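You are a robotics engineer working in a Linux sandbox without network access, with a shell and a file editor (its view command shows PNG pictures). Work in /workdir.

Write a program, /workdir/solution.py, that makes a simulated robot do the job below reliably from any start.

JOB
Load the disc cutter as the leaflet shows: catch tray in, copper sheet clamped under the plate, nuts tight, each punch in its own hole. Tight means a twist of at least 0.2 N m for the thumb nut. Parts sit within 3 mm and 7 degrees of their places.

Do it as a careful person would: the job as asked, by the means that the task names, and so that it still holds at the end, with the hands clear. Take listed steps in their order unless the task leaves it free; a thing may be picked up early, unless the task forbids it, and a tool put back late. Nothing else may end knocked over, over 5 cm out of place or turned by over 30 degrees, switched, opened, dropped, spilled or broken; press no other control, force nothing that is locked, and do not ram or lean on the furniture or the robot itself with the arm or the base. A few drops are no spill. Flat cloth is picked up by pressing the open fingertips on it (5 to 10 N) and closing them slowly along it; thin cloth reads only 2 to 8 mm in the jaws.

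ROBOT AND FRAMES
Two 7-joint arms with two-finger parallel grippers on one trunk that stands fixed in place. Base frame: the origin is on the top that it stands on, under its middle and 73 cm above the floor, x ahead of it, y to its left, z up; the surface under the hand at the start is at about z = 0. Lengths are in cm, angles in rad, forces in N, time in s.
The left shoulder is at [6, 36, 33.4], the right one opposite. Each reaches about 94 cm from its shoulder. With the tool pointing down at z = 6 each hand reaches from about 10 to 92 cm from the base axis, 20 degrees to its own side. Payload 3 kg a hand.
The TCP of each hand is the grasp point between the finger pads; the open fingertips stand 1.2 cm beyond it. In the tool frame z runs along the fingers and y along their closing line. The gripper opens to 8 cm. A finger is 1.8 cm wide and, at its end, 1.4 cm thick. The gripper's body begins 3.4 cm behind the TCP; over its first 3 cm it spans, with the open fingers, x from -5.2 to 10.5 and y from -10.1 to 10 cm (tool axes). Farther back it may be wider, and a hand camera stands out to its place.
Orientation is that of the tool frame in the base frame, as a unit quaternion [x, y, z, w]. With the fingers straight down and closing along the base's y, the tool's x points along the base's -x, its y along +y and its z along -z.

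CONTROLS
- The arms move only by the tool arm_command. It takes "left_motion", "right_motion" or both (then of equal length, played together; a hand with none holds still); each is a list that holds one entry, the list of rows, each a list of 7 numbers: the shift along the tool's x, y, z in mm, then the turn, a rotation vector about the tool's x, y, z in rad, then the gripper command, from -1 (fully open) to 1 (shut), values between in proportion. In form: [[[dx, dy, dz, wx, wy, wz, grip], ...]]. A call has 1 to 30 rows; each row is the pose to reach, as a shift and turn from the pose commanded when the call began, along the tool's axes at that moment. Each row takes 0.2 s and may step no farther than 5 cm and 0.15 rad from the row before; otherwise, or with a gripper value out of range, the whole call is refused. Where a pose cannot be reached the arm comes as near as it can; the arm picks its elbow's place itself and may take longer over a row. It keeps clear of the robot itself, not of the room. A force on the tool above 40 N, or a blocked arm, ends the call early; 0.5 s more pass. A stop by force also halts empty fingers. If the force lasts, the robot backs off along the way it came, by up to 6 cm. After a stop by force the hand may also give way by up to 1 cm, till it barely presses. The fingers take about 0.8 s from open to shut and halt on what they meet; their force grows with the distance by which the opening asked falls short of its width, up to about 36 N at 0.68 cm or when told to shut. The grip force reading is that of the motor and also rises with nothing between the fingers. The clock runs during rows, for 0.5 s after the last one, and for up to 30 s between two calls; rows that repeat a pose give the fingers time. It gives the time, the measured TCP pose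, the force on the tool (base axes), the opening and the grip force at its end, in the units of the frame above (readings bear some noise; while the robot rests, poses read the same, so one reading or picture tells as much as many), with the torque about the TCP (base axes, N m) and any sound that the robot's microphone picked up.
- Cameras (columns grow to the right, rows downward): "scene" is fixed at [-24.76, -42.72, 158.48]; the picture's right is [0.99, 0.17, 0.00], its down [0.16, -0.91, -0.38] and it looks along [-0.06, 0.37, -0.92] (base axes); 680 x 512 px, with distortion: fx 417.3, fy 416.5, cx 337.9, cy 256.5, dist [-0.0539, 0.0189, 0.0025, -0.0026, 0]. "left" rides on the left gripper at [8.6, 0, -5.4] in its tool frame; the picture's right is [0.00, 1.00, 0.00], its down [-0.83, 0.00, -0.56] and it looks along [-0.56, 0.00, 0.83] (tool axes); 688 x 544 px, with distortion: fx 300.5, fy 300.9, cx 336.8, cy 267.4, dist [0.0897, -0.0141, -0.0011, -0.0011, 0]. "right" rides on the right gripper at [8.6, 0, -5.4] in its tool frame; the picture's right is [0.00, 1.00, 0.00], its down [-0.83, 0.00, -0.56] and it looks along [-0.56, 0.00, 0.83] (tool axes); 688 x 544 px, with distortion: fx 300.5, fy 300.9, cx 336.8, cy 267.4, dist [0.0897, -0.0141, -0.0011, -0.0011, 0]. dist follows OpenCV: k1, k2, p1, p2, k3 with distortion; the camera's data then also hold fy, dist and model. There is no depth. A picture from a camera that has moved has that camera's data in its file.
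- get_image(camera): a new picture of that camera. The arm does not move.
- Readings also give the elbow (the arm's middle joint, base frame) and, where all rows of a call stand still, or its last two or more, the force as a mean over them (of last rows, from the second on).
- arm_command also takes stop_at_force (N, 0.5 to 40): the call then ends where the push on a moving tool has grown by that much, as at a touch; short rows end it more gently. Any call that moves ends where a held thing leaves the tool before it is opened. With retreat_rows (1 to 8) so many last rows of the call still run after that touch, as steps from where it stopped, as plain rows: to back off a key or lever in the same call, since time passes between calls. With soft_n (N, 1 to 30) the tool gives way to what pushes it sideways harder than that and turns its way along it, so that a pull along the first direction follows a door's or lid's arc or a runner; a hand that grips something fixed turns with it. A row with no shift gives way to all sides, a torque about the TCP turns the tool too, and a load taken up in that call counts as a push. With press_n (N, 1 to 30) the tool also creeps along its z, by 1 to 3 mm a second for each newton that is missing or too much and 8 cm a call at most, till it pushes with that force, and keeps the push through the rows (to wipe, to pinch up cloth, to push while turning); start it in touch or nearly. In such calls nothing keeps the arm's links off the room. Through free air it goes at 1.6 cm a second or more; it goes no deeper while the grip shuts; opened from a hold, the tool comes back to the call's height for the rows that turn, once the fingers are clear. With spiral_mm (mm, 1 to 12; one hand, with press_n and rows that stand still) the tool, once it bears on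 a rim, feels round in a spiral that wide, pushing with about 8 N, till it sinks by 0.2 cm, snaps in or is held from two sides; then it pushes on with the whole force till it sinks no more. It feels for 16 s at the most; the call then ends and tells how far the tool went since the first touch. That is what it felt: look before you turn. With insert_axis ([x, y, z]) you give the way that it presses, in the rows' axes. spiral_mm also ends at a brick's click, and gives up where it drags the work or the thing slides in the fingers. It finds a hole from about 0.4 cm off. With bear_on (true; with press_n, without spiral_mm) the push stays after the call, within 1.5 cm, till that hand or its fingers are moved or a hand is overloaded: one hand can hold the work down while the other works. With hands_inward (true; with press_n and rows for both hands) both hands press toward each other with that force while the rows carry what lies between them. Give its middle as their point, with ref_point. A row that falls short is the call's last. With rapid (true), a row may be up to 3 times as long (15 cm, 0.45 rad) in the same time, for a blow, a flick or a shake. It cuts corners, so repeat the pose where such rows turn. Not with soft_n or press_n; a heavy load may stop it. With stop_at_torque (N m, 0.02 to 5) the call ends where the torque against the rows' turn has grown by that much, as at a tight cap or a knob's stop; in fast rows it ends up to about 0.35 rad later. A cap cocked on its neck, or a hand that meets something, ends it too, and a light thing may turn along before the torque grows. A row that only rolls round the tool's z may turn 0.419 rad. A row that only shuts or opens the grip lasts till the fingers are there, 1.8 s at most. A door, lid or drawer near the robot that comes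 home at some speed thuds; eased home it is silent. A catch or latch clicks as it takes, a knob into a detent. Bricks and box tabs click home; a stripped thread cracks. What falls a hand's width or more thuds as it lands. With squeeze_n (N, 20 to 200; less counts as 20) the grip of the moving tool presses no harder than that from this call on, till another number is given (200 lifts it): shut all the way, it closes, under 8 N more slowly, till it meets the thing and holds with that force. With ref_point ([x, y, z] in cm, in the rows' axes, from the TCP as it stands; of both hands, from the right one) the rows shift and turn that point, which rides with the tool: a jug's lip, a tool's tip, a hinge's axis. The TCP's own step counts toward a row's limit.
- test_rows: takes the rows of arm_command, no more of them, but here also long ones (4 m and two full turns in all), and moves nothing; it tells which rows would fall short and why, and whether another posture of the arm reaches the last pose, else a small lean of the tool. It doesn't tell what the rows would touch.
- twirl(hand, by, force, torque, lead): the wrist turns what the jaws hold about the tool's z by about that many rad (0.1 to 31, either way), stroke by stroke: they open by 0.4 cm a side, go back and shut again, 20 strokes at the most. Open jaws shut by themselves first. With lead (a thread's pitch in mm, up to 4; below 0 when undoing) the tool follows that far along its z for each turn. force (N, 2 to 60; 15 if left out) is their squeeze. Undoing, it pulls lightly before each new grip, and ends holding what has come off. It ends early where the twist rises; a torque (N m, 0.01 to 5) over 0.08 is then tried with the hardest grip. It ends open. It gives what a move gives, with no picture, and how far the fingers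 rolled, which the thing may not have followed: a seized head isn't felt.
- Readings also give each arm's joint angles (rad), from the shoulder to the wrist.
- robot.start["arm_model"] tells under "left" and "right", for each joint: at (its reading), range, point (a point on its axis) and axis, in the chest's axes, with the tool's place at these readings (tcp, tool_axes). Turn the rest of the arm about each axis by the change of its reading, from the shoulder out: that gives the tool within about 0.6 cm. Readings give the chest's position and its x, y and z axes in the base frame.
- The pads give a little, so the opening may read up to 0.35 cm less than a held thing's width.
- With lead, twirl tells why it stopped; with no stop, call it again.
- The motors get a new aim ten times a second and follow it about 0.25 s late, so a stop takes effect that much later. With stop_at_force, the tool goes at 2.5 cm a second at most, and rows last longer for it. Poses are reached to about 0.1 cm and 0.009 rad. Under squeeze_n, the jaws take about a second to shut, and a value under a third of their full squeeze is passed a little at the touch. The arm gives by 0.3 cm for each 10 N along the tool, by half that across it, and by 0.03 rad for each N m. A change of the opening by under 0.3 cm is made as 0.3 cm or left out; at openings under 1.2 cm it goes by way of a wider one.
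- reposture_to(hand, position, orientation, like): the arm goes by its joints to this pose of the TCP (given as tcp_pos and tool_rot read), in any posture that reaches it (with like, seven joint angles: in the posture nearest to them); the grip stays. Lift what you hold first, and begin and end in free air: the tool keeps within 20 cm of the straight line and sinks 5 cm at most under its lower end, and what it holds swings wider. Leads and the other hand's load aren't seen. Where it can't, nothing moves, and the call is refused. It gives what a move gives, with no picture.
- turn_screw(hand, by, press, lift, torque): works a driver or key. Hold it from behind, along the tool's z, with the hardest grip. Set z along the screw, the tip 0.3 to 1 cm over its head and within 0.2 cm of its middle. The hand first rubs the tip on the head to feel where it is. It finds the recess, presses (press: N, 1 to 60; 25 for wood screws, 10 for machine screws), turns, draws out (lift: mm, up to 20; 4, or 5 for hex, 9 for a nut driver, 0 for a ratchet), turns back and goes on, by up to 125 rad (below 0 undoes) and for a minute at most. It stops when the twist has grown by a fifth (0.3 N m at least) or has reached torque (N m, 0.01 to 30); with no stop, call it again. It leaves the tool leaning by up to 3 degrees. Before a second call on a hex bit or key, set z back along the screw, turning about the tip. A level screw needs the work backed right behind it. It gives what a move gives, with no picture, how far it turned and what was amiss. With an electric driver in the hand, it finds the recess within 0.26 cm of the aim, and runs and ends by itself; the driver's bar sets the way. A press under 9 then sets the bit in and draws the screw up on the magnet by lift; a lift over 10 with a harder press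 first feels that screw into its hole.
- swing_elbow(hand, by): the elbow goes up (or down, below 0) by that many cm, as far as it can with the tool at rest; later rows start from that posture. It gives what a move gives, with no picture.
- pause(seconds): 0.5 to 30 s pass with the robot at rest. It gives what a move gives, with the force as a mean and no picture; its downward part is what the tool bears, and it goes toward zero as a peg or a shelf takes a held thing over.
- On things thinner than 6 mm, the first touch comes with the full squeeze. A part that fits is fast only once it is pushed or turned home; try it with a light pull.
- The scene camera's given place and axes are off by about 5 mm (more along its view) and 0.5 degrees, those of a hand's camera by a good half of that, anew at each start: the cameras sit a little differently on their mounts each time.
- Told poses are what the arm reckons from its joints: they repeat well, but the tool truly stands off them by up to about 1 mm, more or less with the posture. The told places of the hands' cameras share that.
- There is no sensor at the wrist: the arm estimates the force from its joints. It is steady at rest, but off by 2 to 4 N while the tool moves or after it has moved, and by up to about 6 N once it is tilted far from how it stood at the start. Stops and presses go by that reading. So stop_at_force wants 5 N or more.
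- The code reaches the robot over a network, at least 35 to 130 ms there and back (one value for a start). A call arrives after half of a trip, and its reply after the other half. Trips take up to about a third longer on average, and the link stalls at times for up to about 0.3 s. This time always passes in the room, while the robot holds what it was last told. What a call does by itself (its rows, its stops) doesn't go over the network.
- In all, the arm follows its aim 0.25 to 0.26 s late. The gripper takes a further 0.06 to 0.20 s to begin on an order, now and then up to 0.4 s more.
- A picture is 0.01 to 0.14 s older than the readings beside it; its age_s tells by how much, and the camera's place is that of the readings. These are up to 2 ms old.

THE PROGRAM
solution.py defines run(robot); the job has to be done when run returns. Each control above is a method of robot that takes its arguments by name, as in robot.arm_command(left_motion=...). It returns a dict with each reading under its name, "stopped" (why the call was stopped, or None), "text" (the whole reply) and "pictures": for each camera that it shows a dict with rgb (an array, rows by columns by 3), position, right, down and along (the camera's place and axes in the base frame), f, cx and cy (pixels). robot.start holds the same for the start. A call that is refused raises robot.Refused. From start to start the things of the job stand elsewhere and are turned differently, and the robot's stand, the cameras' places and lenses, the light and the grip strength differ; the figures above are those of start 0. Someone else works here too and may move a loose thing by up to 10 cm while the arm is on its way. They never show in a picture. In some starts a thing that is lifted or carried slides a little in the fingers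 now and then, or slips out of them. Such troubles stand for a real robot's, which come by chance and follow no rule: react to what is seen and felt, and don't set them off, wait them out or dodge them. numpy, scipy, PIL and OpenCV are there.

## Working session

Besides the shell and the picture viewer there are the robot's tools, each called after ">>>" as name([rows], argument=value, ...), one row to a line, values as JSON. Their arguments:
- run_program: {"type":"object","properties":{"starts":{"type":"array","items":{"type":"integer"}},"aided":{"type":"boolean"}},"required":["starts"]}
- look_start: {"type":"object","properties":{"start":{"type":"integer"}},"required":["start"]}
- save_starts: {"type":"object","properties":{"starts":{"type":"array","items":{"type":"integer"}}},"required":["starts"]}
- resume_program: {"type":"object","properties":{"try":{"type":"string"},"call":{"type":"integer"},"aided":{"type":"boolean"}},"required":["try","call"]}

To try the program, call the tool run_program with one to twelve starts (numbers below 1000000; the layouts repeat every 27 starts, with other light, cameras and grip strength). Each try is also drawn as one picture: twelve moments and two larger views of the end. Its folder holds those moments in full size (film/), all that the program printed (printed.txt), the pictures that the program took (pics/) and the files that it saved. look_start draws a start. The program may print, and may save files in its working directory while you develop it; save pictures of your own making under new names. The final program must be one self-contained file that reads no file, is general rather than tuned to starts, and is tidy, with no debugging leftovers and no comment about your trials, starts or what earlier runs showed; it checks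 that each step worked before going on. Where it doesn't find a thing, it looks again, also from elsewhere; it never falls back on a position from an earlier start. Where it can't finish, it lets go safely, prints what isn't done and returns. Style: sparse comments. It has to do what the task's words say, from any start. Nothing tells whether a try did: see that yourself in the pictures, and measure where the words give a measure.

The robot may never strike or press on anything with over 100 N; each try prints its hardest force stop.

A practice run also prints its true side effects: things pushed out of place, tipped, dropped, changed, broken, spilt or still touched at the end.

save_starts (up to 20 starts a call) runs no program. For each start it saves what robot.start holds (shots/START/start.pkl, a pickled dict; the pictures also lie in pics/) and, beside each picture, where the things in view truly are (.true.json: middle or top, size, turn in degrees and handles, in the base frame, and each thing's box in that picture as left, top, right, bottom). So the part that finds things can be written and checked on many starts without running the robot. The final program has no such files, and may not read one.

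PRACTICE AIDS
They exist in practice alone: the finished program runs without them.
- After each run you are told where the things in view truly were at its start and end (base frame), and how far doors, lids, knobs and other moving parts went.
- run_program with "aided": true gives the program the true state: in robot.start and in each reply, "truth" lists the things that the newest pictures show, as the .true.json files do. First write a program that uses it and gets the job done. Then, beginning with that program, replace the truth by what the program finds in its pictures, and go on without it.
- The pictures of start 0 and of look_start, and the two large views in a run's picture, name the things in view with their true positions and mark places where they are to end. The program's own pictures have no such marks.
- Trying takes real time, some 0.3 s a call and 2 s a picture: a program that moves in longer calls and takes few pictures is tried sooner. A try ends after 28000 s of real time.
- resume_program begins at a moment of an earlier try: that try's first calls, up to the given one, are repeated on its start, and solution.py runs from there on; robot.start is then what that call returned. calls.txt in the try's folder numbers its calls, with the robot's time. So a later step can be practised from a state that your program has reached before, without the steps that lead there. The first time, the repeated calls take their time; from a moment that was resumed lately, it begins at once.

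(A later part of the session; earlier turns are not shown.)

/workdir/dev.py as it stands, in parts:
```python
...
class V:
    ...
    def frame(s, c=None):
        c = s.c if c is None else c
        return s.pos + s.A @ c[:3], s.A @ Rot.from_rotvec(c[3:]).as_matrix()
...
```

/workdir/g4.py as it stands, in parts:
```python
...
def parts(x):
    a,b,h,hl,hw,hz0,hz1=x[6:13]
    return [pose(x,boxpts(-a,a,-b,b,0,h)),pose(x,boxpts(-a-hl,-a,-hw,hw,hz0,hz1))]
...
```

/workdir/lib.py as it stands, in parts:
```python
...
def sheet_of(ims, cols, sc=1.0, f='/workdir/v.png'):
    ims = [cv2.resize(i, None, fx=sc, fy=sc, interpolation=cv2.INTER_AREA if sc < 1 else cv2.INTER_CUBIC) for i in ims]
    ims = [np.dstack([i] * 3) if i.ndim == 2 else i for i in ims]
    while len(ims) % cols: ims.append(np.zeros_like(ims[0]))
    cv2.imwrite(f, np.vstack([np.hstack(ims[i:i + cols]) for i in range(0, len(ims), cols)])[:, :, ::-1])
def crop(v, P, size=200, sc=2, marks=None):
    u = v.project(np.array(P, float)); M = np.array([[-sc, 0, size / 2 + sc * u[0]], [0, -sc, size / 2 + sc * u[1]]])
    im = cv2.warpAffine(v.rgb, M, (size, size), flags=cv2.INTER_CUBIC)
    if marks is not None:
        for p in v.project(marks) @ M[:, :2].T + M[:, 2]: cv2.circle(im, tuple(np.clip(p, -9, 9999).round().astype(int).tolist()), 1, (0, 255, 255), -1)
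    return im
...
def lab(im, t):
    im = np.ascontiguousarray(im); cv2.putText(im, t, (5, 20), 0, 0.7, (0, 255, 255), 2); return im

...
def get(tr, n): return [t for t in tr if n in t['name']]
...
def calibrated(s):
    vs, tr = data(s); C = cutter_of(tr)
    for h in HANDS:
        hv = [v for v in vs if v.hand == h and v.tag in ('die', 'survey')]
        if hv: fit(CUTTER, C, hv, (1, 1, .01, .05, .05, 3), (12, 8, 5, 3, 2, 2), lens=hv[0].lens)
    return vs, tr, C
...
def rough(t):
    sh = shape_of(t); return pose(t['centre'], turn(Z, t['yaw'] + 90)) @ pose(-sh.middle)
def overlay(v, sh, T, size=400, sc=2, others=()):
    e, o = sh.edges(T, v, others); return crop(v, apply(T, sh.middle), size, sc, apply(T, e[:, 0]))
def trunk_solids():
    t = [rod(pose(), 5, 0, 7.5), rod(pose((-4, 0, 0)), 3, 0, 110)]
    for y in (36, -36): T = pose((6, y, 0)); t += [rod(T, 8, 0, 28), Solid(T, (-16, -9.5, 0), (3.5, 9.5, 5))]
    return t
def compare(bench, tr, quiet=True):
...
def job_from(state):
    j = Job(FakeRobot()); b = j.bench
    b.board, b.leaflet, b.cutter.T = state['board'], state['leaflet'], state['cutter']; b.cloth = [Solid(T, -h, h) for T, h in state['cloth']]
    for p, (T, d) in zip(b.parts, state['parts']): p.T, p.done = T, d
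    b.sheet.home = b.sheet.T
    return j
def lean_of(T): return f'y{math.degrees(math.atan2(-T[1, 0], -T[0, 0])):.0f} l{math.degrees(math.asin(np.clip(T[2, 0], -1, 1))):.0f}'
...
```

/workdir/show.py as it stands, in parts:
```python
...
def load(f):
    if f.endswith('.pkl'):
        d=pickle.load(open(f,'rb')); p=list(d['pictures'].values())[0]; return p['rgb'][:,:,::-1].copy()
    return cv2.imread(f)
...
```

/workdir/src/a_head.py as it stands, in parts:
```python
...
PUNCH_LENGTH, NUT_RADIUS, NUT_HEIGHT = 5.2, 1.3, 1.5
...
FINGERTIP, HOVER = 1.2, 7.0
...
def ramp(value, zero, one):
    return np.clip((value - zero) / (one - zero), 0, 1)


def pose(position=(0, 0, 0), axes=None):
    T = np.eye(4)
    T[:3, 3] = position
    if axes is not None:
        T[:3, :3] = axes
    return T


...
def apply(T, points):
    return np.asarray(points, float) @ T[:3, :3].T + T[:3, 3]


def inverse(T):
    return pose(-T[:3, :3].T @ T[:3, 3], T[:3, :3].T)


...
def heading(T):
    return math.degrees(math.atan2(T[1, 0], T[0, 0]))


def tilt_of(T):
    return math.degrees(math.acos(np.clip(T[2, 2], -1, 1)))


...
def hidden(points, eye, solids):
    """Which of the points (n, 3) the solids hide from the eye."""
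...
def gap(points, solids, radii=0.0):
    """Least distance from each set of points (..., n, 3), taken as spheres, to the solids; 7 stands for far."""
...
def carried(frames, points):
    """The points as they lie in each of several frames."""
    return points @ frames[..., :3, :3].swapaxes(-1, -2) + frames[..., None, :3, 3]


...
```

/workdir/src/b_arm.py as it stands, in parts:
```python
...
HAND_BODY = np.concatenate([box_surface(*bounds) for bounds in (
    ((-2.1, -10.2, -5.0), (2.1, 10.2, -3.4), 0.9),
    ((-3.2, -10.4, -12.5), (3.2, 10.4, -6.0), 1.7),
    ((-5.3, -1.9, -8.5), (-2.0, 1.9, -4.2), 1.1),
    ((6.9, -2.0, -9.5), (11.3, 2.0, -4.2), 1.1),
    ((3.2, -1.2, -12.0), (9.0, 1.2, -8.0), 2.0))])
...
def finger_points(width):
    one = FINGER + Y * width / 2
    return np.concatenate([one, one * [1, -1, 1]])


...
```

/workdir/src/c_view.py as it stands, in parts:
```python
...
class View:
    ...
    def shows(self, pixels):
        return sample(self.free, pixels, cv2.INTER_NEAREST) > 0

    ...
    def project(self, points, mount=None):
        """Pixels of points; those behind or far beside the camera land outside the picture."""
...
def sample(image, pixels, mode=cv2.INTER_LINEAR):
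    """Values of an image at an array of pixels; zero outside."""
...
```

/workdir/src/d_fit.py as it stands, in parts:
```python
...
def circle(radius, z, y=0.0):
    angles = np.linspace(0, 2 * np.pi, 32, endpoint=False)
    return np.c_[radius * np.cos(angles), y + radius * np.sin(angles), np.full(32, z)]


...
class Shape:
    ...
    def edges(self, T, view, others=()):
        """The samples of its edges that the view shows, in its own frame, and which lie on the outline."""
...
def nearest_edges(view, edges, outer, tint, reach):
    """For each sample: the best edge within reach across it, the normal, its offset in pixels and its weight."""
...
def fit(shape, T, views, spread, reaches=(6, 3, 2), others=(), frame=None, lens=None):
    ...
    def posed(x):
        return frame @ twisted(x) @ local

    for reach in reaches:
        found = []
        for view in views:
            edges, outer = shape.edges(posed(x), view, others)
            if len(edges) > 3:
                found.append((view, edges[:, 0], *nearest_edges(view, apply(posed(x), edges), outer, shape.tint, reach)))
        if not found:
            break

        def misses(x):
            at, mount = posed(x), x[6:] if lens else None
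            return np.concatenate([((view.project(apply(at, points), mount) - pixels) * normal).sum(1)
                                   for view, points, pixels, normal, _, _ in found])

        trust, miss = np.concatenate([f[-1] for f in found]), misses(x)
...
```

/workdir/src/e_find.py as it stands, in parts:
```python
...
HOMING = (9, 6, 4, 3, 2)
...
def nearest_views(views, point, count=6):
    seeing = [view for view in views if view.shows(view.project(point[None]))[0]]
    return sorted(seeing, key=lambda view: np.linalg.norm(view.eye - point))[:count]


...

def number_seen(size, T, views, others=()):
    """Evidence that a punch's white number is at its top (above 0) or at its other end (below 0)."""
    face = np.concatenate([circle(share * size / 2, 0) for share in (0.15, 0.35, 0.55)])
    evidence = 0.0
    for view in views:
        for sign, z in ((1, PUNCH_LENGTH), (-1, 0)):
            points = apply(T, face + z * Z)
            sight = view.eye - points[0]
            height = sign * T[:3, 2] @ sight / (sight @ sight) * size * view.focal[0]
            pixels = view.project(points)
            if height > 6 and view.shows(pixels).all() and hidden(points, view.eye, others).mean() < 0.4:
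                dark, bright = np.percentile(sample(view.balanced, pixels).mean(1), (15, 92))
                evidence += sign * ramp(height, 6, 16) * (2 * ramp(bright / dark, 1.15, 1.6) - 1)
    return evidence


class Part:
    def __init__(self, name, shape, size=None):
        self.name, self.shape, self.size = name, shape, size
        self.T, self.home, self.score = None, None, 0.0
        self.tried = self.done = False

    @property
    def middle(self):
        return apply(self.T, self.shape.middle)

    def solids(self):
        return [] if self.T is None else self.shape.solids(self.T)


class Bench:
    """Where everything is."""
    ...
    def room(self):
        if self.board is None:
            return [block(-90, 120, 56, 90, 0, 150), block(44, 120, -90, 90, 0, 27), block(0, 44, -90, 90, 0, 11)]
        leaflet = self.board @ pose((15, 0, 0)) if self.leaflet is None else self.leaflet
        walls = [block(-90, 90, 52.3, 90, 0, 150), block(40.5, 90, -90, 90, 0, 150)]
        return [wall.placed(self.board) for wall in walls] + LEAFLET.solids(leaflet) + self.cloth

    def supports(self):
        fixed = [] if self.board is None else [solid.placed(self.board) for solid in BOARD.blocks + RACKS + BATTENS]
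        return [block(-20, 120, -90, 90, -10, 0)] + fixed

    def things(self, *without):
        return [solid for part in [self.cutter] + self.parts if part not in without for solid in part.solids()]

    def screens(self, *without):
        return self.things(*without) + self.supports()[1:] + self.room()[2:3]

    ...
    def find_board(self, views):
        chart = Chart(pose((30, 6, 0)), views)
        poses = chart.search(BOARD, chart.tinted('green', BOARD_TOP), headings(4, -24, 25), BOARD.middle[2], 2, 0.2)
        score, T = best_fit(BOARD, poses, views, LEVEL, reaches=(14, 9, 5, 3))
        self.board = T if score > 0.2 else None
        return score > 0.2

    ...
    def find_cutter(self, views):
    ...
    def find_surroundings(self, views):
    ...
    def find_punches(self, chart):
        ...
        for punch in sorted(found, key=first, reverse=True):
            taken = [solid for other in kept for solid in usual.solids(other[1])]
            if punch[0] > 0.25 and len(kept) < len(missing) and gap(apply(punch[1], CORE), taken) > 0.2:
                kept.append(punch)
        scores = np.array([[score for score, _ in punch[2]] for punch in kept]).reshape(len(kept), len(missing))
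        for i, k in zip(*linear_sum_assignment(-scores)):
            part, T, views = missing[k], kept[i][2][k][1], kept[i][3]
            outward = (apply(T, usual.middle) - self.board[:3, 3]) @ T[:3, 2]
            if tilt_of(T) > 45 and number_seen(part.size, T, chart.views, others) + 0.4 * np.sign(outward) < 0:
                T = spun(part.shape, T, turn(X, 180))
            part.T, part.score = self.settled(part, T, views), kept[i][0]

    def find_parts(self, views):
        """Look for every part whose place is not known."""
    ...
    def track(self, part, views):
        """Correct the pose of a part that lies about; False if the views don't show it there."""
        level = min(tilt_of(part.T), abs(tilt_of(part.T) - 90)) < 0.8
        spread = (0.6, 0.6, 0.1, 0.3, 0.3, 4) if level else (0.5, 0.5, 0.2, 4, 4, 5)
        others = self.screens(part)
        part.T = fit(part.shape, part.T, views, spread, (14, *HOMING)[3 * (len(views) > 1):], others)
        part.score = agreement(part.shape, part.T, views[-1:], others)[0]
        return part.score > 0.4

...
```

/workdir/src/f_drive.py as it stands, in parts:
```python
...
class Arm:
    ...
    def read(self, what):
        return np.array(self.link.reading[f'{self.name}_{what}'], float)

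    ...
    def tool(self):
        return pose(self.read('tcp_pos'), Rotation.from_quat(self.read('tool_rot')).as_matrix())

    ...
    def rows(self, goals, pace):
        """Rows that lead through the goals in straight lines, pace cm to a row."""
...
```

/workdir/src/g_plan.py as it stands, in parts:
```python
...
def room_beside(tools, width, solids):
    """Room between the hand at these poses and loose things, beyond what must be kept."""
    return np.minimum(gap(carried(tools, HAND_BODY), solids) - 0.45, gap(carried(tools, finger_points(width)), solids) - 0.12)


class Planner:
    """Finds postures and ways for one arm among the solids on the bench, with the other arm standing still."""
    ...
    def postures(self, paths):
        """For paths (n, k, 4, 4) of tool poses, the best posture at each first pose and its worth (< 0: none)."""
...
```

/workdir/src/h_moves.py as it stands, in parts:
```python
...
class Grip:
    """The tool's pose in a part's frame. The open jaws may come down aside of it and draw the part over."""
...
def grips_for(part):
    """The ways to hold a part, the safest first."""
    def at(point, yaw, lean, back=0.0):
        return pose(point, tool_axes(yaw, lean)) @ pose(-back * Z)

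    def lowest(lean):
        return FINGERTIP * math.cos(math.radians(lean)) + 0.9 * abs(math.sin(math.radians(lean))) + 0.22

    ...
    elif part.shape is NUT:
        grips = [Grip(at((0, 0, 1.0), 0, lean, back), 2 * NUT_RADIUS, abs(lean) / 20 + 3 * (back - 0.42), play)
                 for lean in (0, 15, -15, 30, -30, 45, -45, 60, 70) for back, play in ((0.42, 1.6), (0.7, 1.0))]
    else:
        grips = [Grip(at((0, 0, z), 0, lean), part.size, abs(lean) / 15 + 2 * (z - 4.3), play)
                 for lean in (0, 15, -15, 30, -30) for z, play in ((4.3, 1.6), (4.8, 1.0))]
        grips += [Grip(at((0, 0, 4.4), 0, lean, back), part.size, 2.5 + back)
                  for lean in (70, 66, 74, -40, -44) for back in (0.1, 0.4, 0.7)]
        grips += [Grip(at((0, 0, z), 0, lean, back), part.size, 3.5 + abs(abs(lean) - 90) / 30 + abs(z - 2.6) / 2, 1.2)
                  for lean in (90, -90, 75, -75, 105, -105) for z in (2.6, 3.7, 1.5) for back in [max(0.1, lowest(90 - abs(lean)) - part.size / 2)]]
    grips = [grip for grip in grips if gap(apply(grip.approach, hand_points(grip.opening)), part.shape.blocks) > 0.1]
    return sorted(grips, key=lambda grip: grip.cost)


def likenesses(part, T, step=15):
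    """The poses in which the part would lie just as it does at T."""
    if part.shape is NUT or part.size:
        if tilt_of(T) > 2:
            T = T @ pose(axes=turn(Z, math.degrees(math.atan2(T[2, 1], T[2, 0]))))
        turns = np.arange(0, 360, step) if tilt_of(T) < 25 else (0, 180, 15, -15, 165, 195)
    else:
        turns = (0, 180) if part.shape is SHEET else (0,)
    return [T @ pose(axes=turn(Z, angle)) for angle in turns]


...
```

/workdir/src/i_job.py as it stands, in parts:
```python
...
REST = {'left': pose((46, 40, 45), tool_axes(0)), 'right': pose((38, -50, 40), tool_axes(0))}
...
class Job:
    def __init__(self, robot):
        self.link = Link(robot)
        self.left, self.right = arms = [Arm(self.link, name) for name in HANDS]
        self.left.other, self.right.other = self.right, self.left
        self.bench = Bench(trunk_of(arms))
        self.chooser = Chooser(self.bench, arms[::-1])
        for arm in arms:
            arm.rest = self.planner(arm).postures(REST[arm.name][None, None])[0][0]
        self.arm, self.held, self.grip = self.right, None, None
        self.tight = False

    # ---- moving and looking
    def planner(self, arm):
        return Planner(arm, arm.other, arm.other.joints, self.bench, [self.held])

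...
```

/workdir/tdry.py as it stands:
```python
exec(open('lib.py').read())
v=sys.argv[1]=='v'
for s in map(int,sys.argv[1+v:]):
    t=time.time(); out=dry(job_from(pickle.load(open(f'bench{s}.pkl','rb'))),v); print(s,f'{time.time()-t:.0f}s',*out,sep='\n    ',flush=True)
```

```bash
cd /workdir && python3 - <<'EOF'
p='/workdir/src/i_job.py'; s=open(p).read()
s=s.replace("""        for arm in arms:
            arm.rest = self.planner(arm).postures(REST[arm.name][None, None])[0][0]
        self.arm, self.held, self.grip = self.right, None, None
        self.tight = False
""","""        self.arm, self.held, self.grip, self.tight = self.right, None, None, False
        for arm in arms:
            arm.rest = self.planner(arm).postures(REST[arm.name][None, None])[0][0]
""")
open(p,'w').write(s)
EOF
export OMP_NUM_THREADS=1 OPENBLAS_NUM_THREADS=1
cat > t.py <<'EOF'
exec(open('lib.py').read())
ims=[]
for s in (5,1,4,25,44):
    vs,tr,C=calibrated(s); j=job_from(pickle.load(open(f'bench{s}.pkl','rb'))); b=j.bench
    for p in b.punches:
        if tilt_of(p.T)>45:
            nv=nearest_views(vs,p.middle,8)
            for v in nv:
                d=np.linalg.norm(v.eye-p.middle)
                im=crop(v,p.middle,190,d/14,apply(p.T,circle(p.size*.4,5.2)[::4])); ims.append(lab(im,f'{s} {number_seen(p.size,p.T,[v],b.screens(p)):.1f}'))
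            while len(ims)%8: ims.append(ims[-1]*0)
sheet_of(ims,8)
EOF
python3 t.py & timeout 400 python3 tdry.py v 29; wait
```

```text
29
    14s
    thumb nut r ASIDE[-22.0, 4.0, 0.0] T0 c0.0+0.1+0.6 y-179 l0>y150 l-0 3s
    catch tray l  c0.3+0.0+1.7 y-123 l0>y-180 l-0 0s
    copper sheet r  c0.4+0.1+1.1 y90 l0>y90 l-0 1s
    guide plate r  c1.7+1.6+0.9 y-83 l0>y90 l-0 4s
    thumb nut l  c0.0+0.0+0.1 y-47 l0>y-105 l0 0s
    thumb nut r  c0.0+0.0+0.1 y150 l-0>y120 l-0 0s
    22 mm punch l  c3.2+0.8+0.2 y-75 l-40>y-120 l-40 3s
    19 mm punch r  c0.0+0.0+0.0 y106 l-0>y90 l-0 0s
    16 mm punch l  c0.0+0.4+0.3 y-60 l0>y-90 l0 1s
    14 mm punch l  c0.0+0.0+0.6 y-105 l-0>y-90 l0 0s
    12 mm punch r  c0.0+0.1+1.0 y136 l0>y90 l-0 0s
    10 mm punch l  c0.0+0.0+1.4 y-59 l0>y-90 l0 1s
```

View /workdir/v.png

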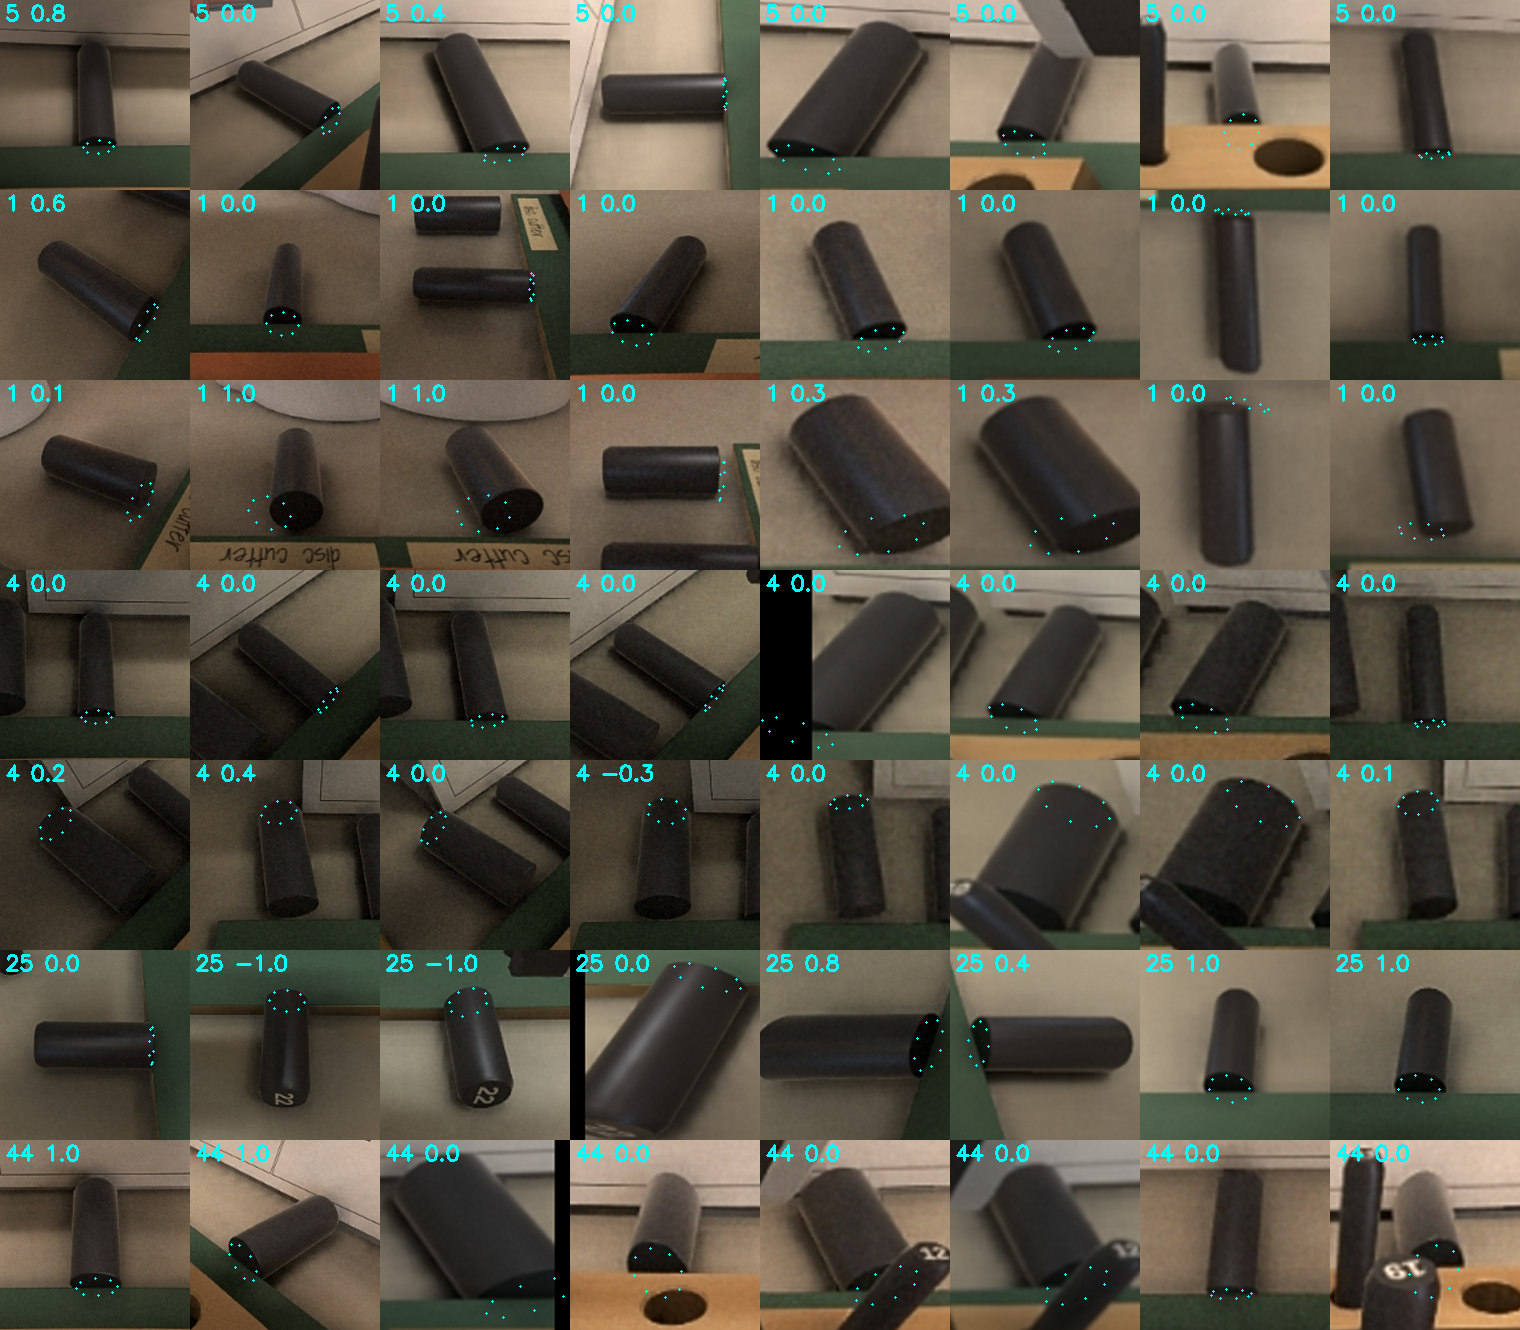

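```bash
cd /workdir && python3 - <<'EOF'
p='src/e_find.py'; s=open(p).read()
old=s[s.index("def number_seen("):s.index("class Part:")]
new='''def number_seen(size, T, views, others=()):
    """Evidence that a punch's white number is at its top (above 0) or at its other end (below 0)."""
    ticks = np.linspace(-0.7, 0.7, 35) * size
    face = np.stack(np.meshgrid(ticks, ticks, 0), -1)[:, :, 0]
    inner = np.linalg.norm(face, axis=2) < 0.3 * size
    evidence, weight = 0.0, 0.5
    for view in views:
        for sign, z in ((1, PUNCH_LENGTH), (-1, 0)):
            points = apply(T, face + z * Z)
            sight = view.eye - apply(T, z * Z)
            height = sign * T[:3, 2] @ sight / (sight @ sight) * size * view.focal[0]
            pixels = view.project(points)
            if height > 6 and view.shows(pixels[inner]).all():
                seen = ~hidden(points[inner], view.eye, others)
                bright = np.log(sample(view.balanced, pixels).mean(2) + 0.08)
                strokes_ = cv2.morphologyEx(bright, cv2.MORPH_TOPHAT, np.ones((9, 9), np.uint8))[inner]
                share = ramp(height, 6, 16) * ramp(seen.mean(), 0.3, 0.8)
                evidence += sign * share * (2 * ramp(np.percentile(strokes_, 90), 0.08, 0.3) - 1)
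                weight += share
    return evidence / weight


'''
s=s.replace(old,new).replace("+ 0.4 * np.sign(outward) < 0","+ 0.15 * np.sign(outward) < 0").replace("(14, *HOMING)[3 * (len(views) > 1):]","HOMING[2 * (len(views) > 1):]")
open(p,'w').write(s)
p='src/d_fit.py'; s=open(p).read()
s=s.replace("""                found.append((view, edges[:, 0], *nearest_edges(view, apply(posed(x), edges), outer, shape.tint, reach)))
""","""                nearness = np.clip(28 / np.linalg.norm(view.eye - frame[:3, 3]), 1, 1 + max(reach - 2, 0) / 4)
                found.append((view, edges[:, 0],
                              *nearest_edges(view, apply(posed(x), edges), outer, shape.tint, round(reach * nearness))))
""")
open(p,'w').write(s)
p='src/i_job.py'; s=open(p).read()
s=s.replace("(14, *HOMING)","HOMING"); open(p,'w').write(s)
p='src/h_moves.py'; s=open(p).read()
s=s.replace("turns = np.arange(0, 360, step) if tilt_of(T) < 25 else","turns = np.arange(0, 360, step) if abs(T[2, 2]) > 0.9 else")
old=s[s.index("        grips += [Grip(at((0, 0, z), 0, lean, back), part.size, 3.5"):s.index("    grips = [grip for grip in grips if gap(")]
new='''        lying = [(lean, z) for lean in (90, -90, 75, -75, 105, -105) for z in (2.6, 3.7, 1.5)] + [(-110, 0.8), (140, 0.8)]
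        grips += [Grip(at((0, 0, z), 0, lean, max(0.1, lowest(90 - abs(lean)) - part.size / 2)), part.size,
                       3.5 + abs(abs(lean) - 90) / 30 + abs(z - 2.6) / 2, 1.2) for lean, z in lying]
'''
s=s.replace(old,new); open(p,'w').write(s)
EOF
export OMP_NUM_THREADS=1 OPENBLAS_NUM_THREADS=1
cat > mkbench.py <<'EOF'
exec(open('lib.py').read())
for s in map(int,sys.argv[1:]):
    vs,tr,C=calibrated(s)
    b=Bench(trunk_solids()); b.find_board(vs[:1]); b.find_cutter(vs); b.find_surroundings([v for v in vs if v.tag in('survey','die')]); b.find_parts(vs)
    print(s,compare(b,tr),[round(float(p.score),2) for p in b.parts],'num',[round(float(number_seen(p.size,p.T,vs,b.screens(p))),1) for p in b.punches])
    pickle.dump(dict(board=b.board, leaflet=b.leaflet, cutter=b.cutter.T, cloth=[(c.T, c.half) for c in b.cloth], parts=[(p.T, p.done) for p in b.parts]),open(f'bench{s}.pkl','wb'))
EOF
python3 mkbench.py 5 1 0 10 7 26 > o1.txt 2>&1 & python3 mkbench.py 21 11 4 25 29 44 > o2.txt 2>&1; wait; cat o1.txt o2.txt | cut -c1-300
timeout 280 python3 tdry.py 0 10 7 26 5 1 > o1.txt 2>&1 & timeout 280 python3 tdry.py 11 21 25 44 4 > o2.txt 2>&1; wait; cat o1.txt o2.txt
```

```text
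5 ['BAD thumb nut e[0.51, 0.14, -0.0] tilt 90/90 dy 0.0 s0.57', 'BAD 10 mm punch e[-0.44, 0.09, -0.0] tilt 0/0 dy 0.0 s0.30', '16 mm punch top->[1.0, 0.0] at x17'] [0.75, 0.84, 0.77, 0.77, 0.57, 0.3, 0.72, 0.63, 0.6, 0.69, 0.8] num [0.1, 0.6, 0.8, 0.9, 0.9, 0.9]
1 ['16 mm punch top->[-1.0, 0.0] at x-13', '22 mm punch top->[-1.0, -0.0] at x-14'] [0.65, 0.89, 0.86, 0.81, 0.78, 0.67, 0.7, 0.69, 0.5, 0.6, 0.35] num [0.7, 0.5, 0.8, 0.6, 0.9, 0.6]
0 [] [0.69, 0.9, 0.89, 0.87, 0.83, 0.69, 0.69, 0.76, 0.77, 0.74, 0.74] num [0.0, 0.8, 0.9, 0.8, 0.9, 0.8]
10 [] [0.67, 0.82, 0.78, 0.78, 0.73, 0.58, 0.57, 0.48, 0.68, 0.68, 0.5] num [0.2, 0.6, 0.9, 0.9, 0.9, 0.9]
7 ['14 mm punch top->[-1.0, 0.0] at x-13', 'BAD 19 mm punch e[14.97, 44.8, -2.56] tilt 90/0 dy 0.0 s0.49'] [0.72, 0.89, 0.86, 0.86, 0.83, 0.58, 0.73, 0.53, 0.76, 0.49, 0.75] num [0.7, 0.8, 0.7, 0.8, 0.4, 0.9]
26 ['14 mm punch top->[-1.0, 0.0] at x-12'] [0.68, 0.91, 0.83, 0.89, 0.8, 0.65, 0.61, 0.57, 0.79, 0.72, 0.77] num [0.3, 0.8, 0.8, 0.8, 0.9, 0.8]
21 ['19 mm punch top->[1.0, 0.1] at x17', '22 mm punch top->[-1.0, -0.0] at x-14'] [0.65, 0.91, 0.83, 0.9, 0.76, 0.56, 0.49, 0.74, 0.78, 0.61, 0.44] num [0.6, 0.7, 0.9, 0.9, 0.8, 0.8]
11 ['BAD thumb nut e[-0.21, -0.29, -0.05] tilt 0/0 dy 0.0 s0.72'] [0.64, 0.6, 0.65, 0.72, 0.72, 0.41, 0.68, 0.56, 0.65, 0.53, 0.54] num [0.8, 0.7, 0.9, 0.6, 0.9, 0.9]
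4 ['16 mm punch top->[1.0, 0.0] at x17', '22 mm punch top->[1.0, 0.1] at x17'] [0.74, 0.88, 0.82, 0.9, 0.75, 0.65, 0.64, 0.73, 0.48, 0.69, 0.47] num [0.9, 0.6, 0.6, 0.6, 0.9, 0.5]
25 ['22 mm punch top->[-1.0, 0.0] at x-13'] [0.73, 0.87, 0.83, 0.87, 0.85, 0.68, 0.74, 0.72, 0.78, 0.76, 0.53] num [0.6, 0.8, 0.8, 0.9, 0.9, 0.9]
29 [] [0.71, 0.78, 0.75, 0.8, 0.73, 0.6, 0.52, 0.5, 0.59, 0.57, 0.64] num [0.6, 0.6, 0.9, 0.9, 0.9, 0.8]
44 ['22 mm punch top->[1.0, 0.0] at x17'] [0.73, 0.8, 0.77, 0.85, 0.8, 0.65, 0.62, 0.68, 0.74, 0.63, 0.49] num [0.7, 0.7, 0.9, 0.8, 0.9, 0.4]
0
    212s
    catch tray l ASIDE[26.0, 36.0, 0.0] T0 c0.0+0.1+1.2 y-75 l0>y-0 l-0 8s
    catch tray l ASIDE[25.0, 33.0, 0.0] T0 c0.0+0.1+1.2 y-0 l-0>y-90 l-0 8s
    catch tray l ASIDE[26.0, 36.0, 0.0] T0 c0.0+0.1+1.2 y-90 l-0>y-0 l-0 6s
    catch tray l ASIDE[25.0, 33.0, 0.0] T0 c0.0+0.1+1.2 y-0 l-0>y-90 l-0 8s
    catch tray l ASIDE[26.0, 36.0, 0.0] T0 c0.0+0.1+1.2 y-90 l-0>y-0 l-0 6s
    catch tray l ASIDE[25.0, 33.0, 0.0] T0 c0.0+0.1+1.2 y-0 l-0>y-90 l-0 8s
    catch tray l ASIDE[26.0, 36.0, 0.0] T0 c0.0+0.1+1.2 y-90 l-0>y-0 l-0 7s
    catch tray l ASIDE[25.0, 33.0, 0.0] T0 c0.0+0.1+1.2 y-0 l-0>y-90 l-0 8s
    catch tray l ASIDE[26.0, 36.0, 0.0] T0 c0.0+0.1+1.2 y-90 l-0>y-0 l-0 6s
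    catch tray l ASIDE[25.0, 33.0, 0.0] T0 c0.0+0.1+1.2 y-0 l-0>y-90 l-0 8s
    catch tray l ASIDE[26.0, 36.0, 0.0] T0 c0.0+0.1+1.2 y-90 l-0>y-0 l-0 7s
    catch tray l ASIDE[25.0, 33.0, 0.0] T0 c0.0+0.1+1.2 y-0 l-0>y-90 l-0 8s
    catch tray l ASIDE[26.0, 36.0, 0.0] T0 c0.0+0.1+1.2 y-90 l-0>y-0 l-0 6s
    catch tray l ASIDE[25.0, 33.0, 0.0] T0 c0.0+0.1+1.2 y-0 l-0>y-90 l-0 8s
    catch tray l ASIDE[26.0, 36.0, 0.0] T0 c0.0+0.1+1.2 y-90 l-0>y-0 l-0 6s
    catch tray l ASIDE[25.0, 33.0, 0.0] T0 c0.0+0.1+1.2 y-0 l-0>y-90 l-0 8s
    catch tray l ASIDE[26.0, 36.0, 0.0] T0 c0.0+0.1+1.2 y-90 l-0>y-0 l-0 6s
    catch tray l ASIDE[25.0, 33.0, 0.0] T0 c0.0+0.1+1.2 y-0 l-0>y-90 l-0 8s
    catch tray l ASIDE[26.0, 36.0, 0.0] T0 c0.0+0.1+1.2 y-90 l-0>y-0 l-0 7s
    catch tray l ASIDE[25.0, 33.0, 0.0] T0 c0.0+0.1+1.2 y-0 l-0>y-90 l-0 8s
    catch tray l ASIDE[26.0, 36.0, 0.0] T0 c0.0+0.1+1.2 y-90 l-0>y-0 l-0 6s
    catch tray l ASIDE[25.0, 33.0, 0.0] T0 c0.0+0.1+1.2 y-0 l-0>y-90 l-0 8s
    catch tray l ASIDE[26.0, 36.0, 0.0] T0 c0.0+0.1+1.2 y-90 l-0>y-0 l-0 6s
    catch tray l ASIDE[25.0, 33.0, 0.0] T0 c0.0+0.1+1.2 y-0 l-0>y-90 l-0 8s
    catch tray l ASIDE[26.0, 36.0, 0.0] T0 c0.0+0.1+1.2 y-90 l-0>y-0 l-0 6s
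    catch tray l ASIDE[25.0, 33.0, 0.0] T0 c0.0+0.1+1.2 y-0 l-0>y-90 l-0 7s
    catch tray l ASIDE[26.0, 36.0, 0.0] T0 c0.0+0.1+1.2 y-90 l-0>y-0 l-0 5s
    catch tray l ASIDE[25.0, 33.0, 0.0] T0 c0.0+0.1+1.2 y-0 l-0>y-90 l-0 7s
    catch tray l ASIDE[26.0, 36.0, 0.0] T0 c0.0+0.1+1.2 y-90 l-0>y-0 l-0 5s
    catch tray l ASIDE[25.0, 33.0, 0.0] T0 c0.0+0.1+1.2 y-0 l-0>y-90 l-0 6s
    LOOP
10
    7s
    thumb nut r  c4.3+1.4+0.4 y-1 l21>y-90 l70 1s
7
    10s
    22 mm punch r ASIDE[-21.0, -5.0, 0.0] T0 c0.0+0.0+0.6 y105 l-0>y-180 l-0 3s
    TROUBLE the thumb nut cannot be taken 2s
11
    4s
    TROUBLE the guide plate cannot be taken 4s
21
    185s
    14 mm punch l ASIDE[-17.0, -24.0, 0.0] T0 c0.0+0.0+0.8 y-133 l-0>y-120 l-0 3s
    catch tray l  c1.3+1.4+1.5 y-88 l2>y180 l-0 1s
    22 mm punch r ASIDE[-12.0, -6.0, 1.0] T89 c3.5+0.2+5.6 y1 l0>y45 l0 45s
    22 mm punch l  c3.2+1.2+1.4 y45 l-20>y-135 l70 3s
    16 mm punch r  c0.0+0.0+0.0 y135 l-0>y105 l-0 37s
    14 mm punch l  c0.0+0.0+0.6 y-135 l-0>y-90 l-0 23s
    12 mm punch r  c0.0+0.0+1.0 y90 l0>y90 l0 24s
    10 mm punch l  c0.0+0.0+1.4 y-60 l0>y-90 l-0 24s
    TROUBLE the 19 mm punch cannot be taken 23s
25
    42s
    22 mm punch l ASIDE[19.0, 31.0, 1.0] T90 c3.5+0.8+6.1 y-2 l-2>y-45 l-0 35s
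    thumb nut r  c3.5+0.2+0.6 y0 l17>y-165 l70 1s
    22 mm punch l  c3.2+0.1+1.4 y-45 l-20>y-135 l70 1s
44
    40s
    22 mm punch r ASIDE[-14.0, -6.0, 1.0] T90 c3.5+1.9+5.9 y1 l0>y90 l0 33s
    22 mm punch r  c3.2+0.7+0.3 y-90 l-24>y45 l66 1s
```

```bash
cd /workdir && cat >> lib.py <<'EOF'
def why(j, part, n=6, grips=None):
    b = j.bench; rows = []
    loose = [o for o in b.parts if o is not part and o.T is not None and not o.done]
    for g in grips or grips_for(part):
        for T in likenesses(part, part.T):
            tools = np.array([T @ g.approach @ pose(-k * Z) for k in (HOVER, 3, 0)])
            if tools[0, 2, 2] > -0.15: continue
            body, fing = carried(tools, HAND_BODY).reshape(-1, 3), carried(tools, finger_points(g.opening)).reshape(-1, 3)
            th = b.things(part, *loose)
            c = dict(tb=gap(body, th) - .45, tf=gap(fing, th) - .12, sb=gap(body, b.supports()) - .35, sf=gap(fing, b.supports()) - .1, rb=gap(body, b.room()) - .7, rf=gap(fing, b.room()) - .4, trunk=min(gap(body, b.trunk), gap(fing, b.trunk)) - 2)
            for o in loose: c[o.name] = float(room_beside(tools, g.opening, o.solids()).min())
            rows.append((min(v for k, v in c.items() if ' ' not in k), c, g, tools))
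    rows.sort(key=lambda r: -r[0])
    for m, c, g, tools in rows[:n]:
        w = [round(float(Planner(a, a.other, a.other.rest, b, [part] + loose).postures(tools[None])[1][0]), 1) for a in (j.left, j.right)]
        print('   ', lean_of(tools[0]), 'grip', g.tool[:3, 3].round(2), g.aside, {k: round(float(v), 2) for k, v in c.items() if v < 0.3}, 'ik L/R', w)
EOF
cat > t.py <<'EOF'
exec(open('lib.py').read())
for s,k in ((0,2),(11,2),(7,3),(7,4),(21,9),(26,7),(5,8),(4,8),(4,10),(1,10),(1,8),(5,4)):
    j=job_from(pickle.load(open(f'bench{s}.pkl','rb'))); b=j.bench; p=b.parts[k]
    print(s,p.name,(p.middle-b.board[:3,3]).round(1),'abs',p.middle.round(1),'tilt',round(tilt_of(p.T)),p.T[:3,2].round(2),'leaf',(inverse(b.board)@b.leaflet)[:2,3].round(1),round(heading(b.leaflet)))
    why(j,p,4)
EOF
python3 t.py
```

```text
0 guide plate [-12.6  -1.    1.1] abs [16.   3.1  1.1] tilt 13 [-0.23  0.02  0.97] leaf [18.8  0.9] 1
    y82 l15 grip [0.   0.   1.64] -1.0 {'sf': -0.24, 'trunk': -1.44} ik L/R [0.2, 0.8]
    y-98 l-15 grip [0.   0.   1.64] 1.0 {'sf': -0.24, 'trunk': -1.44} ik L/R [-0.4, 0.8]
    y82 l15 grip [0.   0.   1.96] -1.0 {'sf': 0.07, 'trunk': -1.5} ik L/R [0.3, 1.0]
    y-98 l-15 grip [0.   0.   1.96] 1.0 {'sf': 0.07, 'trunk': -1.5} ik L/R [-0.4, 1.0]
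11 guide plate [8.1 1.8 2.1] abs [41.8 10.9  2.1] tilt 12 [-0.21  0.02  0.98] leaf [19.2 -1.5] 2
    y-91 l-1 grip [0.   1.2  1.77] 0 {'tb': -0.79, 'tf': -0.33, 'sf': 0.23} ik L/R [1.0, 1.0]
    y89 l1 grip [0.   1.2  1.77] 0 {'tb': -0.79, 'tf': -0.33, 'sf': 0.23} ik L/R [1.0, 1.0]
    y-91 l-1 grip [0.   0.   1.77] 0 {'tb': -0.81, 'tf': -0.31, 'sf': 0.21} ik L/R [1.0, 1.0]
    y89 l1 grip [0.   0.   1.77] 0 {'tb': -0.81, 'tf': -0.31, 'sf': 0.21} ik L/R [1.0, 1.0]
7 thumb nut [15.  26.2  0.9] abs [48.4 40.3  0.9] tilt 18 [ 0.31 -0.02  0.95] leaf [18.1 -1. ] 3
    y176 l-18 grip [0.  0.  1.7] 0.0 {'sf': -0.02, 'rb': 0.08} ik L/R [0.3, -1.0]
    y-4 l18 grip [0.  0.  1.7] 0.0 {'sf': -0.02, 'rb': 0.08} ik L/R [0.3, -1.0]
    y-33 l1 grip [-0.18  0.    1.68] 0.0 {'sf': -0.03, '10 mm punch': -0.01} ik L/R [1.0, -1.0]
    y-4 l-12 grip [-0.35  0.    1.61] 0.0 {'sf': -0.03} ik L/R [1.0, -1.0]
7 thumb nut [-14.6   6.4   0.8] abs [18.8 20.6  0.8] tilt 0 [-0. -0.  1.] leaf [18.1 -1. ] 3
    y169 l0 grip [0.  0.  1.7] 0.0 {'16 mm punch': -0.55, '22 mm punch': 0.03} ik L/R [-1.0, 1.0]
    y154 l0 grip [0.  0.  1.7] 0.0 {'22 mm punch': -0.65} ik L/R [-1.0, 1.0]
    y139 l0 grip [0.  0.  1.7] 0.0 {'22 mm punch': -0.65} ik L/R [-1.0, 1.0]
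    y109 l0 grip [0.  0.  1.7] 0.0 {} ik L/R [-1.0, 1.0]
21 19 mm punch [ 17.1 -22.4   0.9] abs [ 50.8 -13.3   0.9] tilt 90 [1.   0.06 0.  ] leaf [19.1  4.1] 0
    y3 l15 grip [-0.64  0.    2.77] 0.0 {'sf': 0.08, 'rb': -0.52} ik L/R [0.3, 0.3]
    y-177 l-15 grip [0.64 0.   2.77] 0.0 {'sf': 0.08, 'rb': -0.52} ik L/R [0.3, 0.3]
    y3 l-0 grip [-0.47  0.    3.7 ] 0.0 {'sf': -0.65, 'rb': -0.35} ik L/R [0.3, 0.3]
    y3 l-0 grip [-0.47  0.    2.6 ] 0.0 {'sf': -0.65} ik L/R [0.7, 0.7]
26 14 mm punch [-12.2  -0.5   1.2] abs [16.5  3.5  1.2] tilt 102 [-0.98  0.01 -0.22] leaf [18.2  1.1] 3
    y179 l27 grip [-0.88  0.    1.74] 0.0 {} ik L/R [-0.7, -0.7]
    y179 l12 grip [-0.72  0.    2.6 ] 0.0 {} ik L/R [0.8, 1.0]
    y179 l-3 grip [-0.88  0.    2.36] 0.0 {'tb': 0.19} ik L/R [0.8, 1.0]
    y179 l-3 grip [-0.88  0.    1.26] 0.0 {'sf': 0.19} ik L/R [0.8, 1.0]
5 16 mm punch [16.7 16.7  0.9] abs [50.3 25.9  0.9] tilt 90 [ 1.    0.03 -0.  ] leaf [19.1  2.4] -3
    y1 l0 grip [-0.62  0.    1.5 ] 0.0 {'sf': 0.18} ik L/R [1.0, 1.0]
    y1 l-15 grip [-0.78  0.    1.29] 0.0 {'sf': 0.16} ik L/R [1.0, 1.0]
    y1 l-15 grip [-0.78  0.    2.39] 0.0 {'sf': 0.16} ik L/R [1.0, 1.0]
    y1 l-15 grip [-0.78  0.    3.49] 0.0 {'sf': 0.15} ik L/R [1.0, 1.0]
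4 16 mm punch [16.7 20.8  0.8] abs [45.2 25.   0.8] tilt 90 [ 1.    0.01 -0.  ] leaf [19.4  3.3] -2
    y1 l0 grip [-0.62  0.    1.5 ] 0.0 {'sf': 0.11, '22 mm punch': -0.04} ik L/R [1.0, 1.0]
    y1 l-15 grip [-0.78  0.    1.29] 0.0 {'sf': 0.08, '10 mm punch': 0.03, '22 mm punch': 0.02} ik L/R [0.6, 1.0]
    y1 l-15 grip [-0.78  0.    2.39] 0.0 {'sf': 0.08, '22 mm punch': -0.1} ik L/R [0.8, 1.0]
    y1 l-15 grip [-0.78  0.    3.49] 0.0 {'sf': 0.08, '10 mm punch': -0.58, '22 mm punch': -0.03} ik L/R [0.7, 1.0]
4 22 mm punch [17.1 25.2  1.1] abs [45.6 29.3  1.1] tilt 90 [ 0.99  0.12 -0.  ] leaf [19.4  3.3] -2
    y7 l0 grip [-0.32  0.    1.5 ] 0.0 {'sf': 0.11, '16 mm punch': 0.1} ik L/R [1.0, 1.0]
    y7 l-15 grip [-0.49  0.    1.37] 0.0 {'sf': 0.09, 'thumb nut': -0.11, '16 mm punch': 0.12} ik L/R [0.5, 1.0]
    y7 l-15 grip [-0.49  0.    2.47] 0.0 {'sf': 0.09, 'thumb nut': -0.09, '16 mm punch': 0.23} ik L/R [0.6, 1.0]
    y7 l-15 grip [-0.49  0.    3.57] 0.0 {'sf': 0.09, 'rf': 0.06} ik L/R [0.7, 1.0]
1 22 mm punch [-13.7  24.    1.1] abs [20.  33.2  1.1] tilt 90 [-1.   -0.01 -0.  ] leaf [18.1 -0. ] -3
    y-179 l-15 grip [-0.49  0.    1.37] 0.0 {'sf': 0.09} ik L/R [-1.0, 1.0]
    y-179 l-15 grip [-0.49  0.    2.47] 0.0 {'sf': 0.09, 'trunk': 0.13, 'copper sheet': 0.16} ik L/R [-1.0, 0.8]
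    y-179 l-20 grip [-0.52  0.    0.61] 0.0 {'sf': 0.07, 'copper sheet': -0.15} ik L/R [-1.0, 0.9]
    y-179 l0 grip [-0.32  0.    1.5 ] 0.0 {'sf': 0.11, 'trunk': -0.17} ik L/R [-1.0, 0.1]
1 16 mm punch [-12.8  17.    0.8] abs [20.8 26.2  0.8] tilt 90 [-1.    0.04 -0.  ] leaf [18.1 -0. ] -3
    y178 l0 grip [-0.62  0.    1.5 ] 0.0 {'sf': 0.1} ik L/R [-1.0, 0.2]
    y178 l0 grip [-0.62  0.    2.6 ] 0.0 {'sf': 0.1} ik L/R [-1.0, -0.2]
    y178 l0 grip [-0.62  0.    3.7 ] 0.0 {'sf': 0.1} ik L/R [-1.0, -0.6]
    y178 l-15 grip [-0.78  0.    1.29] 0.0 {'sf': 0.08} ik L/R [-0.9, 1.0]
5 thumb nut [15.9 26.1  1.3] abs [49.5 35.2  1.3] tilt 90 [-1.   -0.03  0.  ] leaf [19.1  2.4] -3
    y2 l-20 grip [0.66 0.   1.24] 0.0 {'10 mm punch': 0.2} ik L/R [0.3, -1.0]
    y2 l-20 grip [0.39 0.   1.14] 0.0 {'sf': 0.16, '10 mm punch': 0.17} ik L/R [0.3, -1.0]
    y7 l-19 grip [0.66 0.   1.24] 0.0 {'sb': 0.27, 'sf': -0.39} ik L/R [1.0, -1.0]
    y-4 l-19 grip [0.66 0.   1.24] 0.0 {'sb': 0.19, 'sf': -0.39, '10 mm punch': 0.21} ik L/R [0.7, 1.0]
```

```bash
cd /workdir && cat > t.py <<'EOF'
exec(open('lib.py').read())
ims=[]
for s,k in ((7,9),(5,5),(5,4),(11,3),(11,4)):
    vs,tr,C=calibrated(s); j=job_from(pickle.load(open(f'bench{s}.pkl','rb'))); b=j.bench; p=b.parts[k]
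    print(s,(p.middle-C[:3,3]).round(1))
    for v in nearest_views(vs,p.middle,6): ims.append(overlay(v,p.shape,p.T,240,np.linalg.norm(v.eye-p.middle)/(9 if p.size else 6),b.screens(p)))
    while len(ims)%6: ims.append(ims[-1]*0)
    if s==7:
        t=get(tr,'nineteen')[0]; print(np.array(t['centre'])-C[:3,3]); T=rough(t)
        for v in nearest_views(vs,np.array(t['centre']),6): ims.append(overlay(v,p.shape,T,240,np.linalg.norm(v.eye-t['centre'])/9,b.screens(p)))
        while len(ims)%6: ims.append(ims[-1]*0)
sheet_of(ims,6,.9)
EOF
python3 t.py
```

```text
7 [20.8 20.   0.9]
[  5.8 -24.8   3.5]
5 [ 9.6 20.1  3.5]
5 [15.9 26.1  1.3]
11 [19.9 26.5  0.7]
11 [-11.7  34.5   0.7]
```

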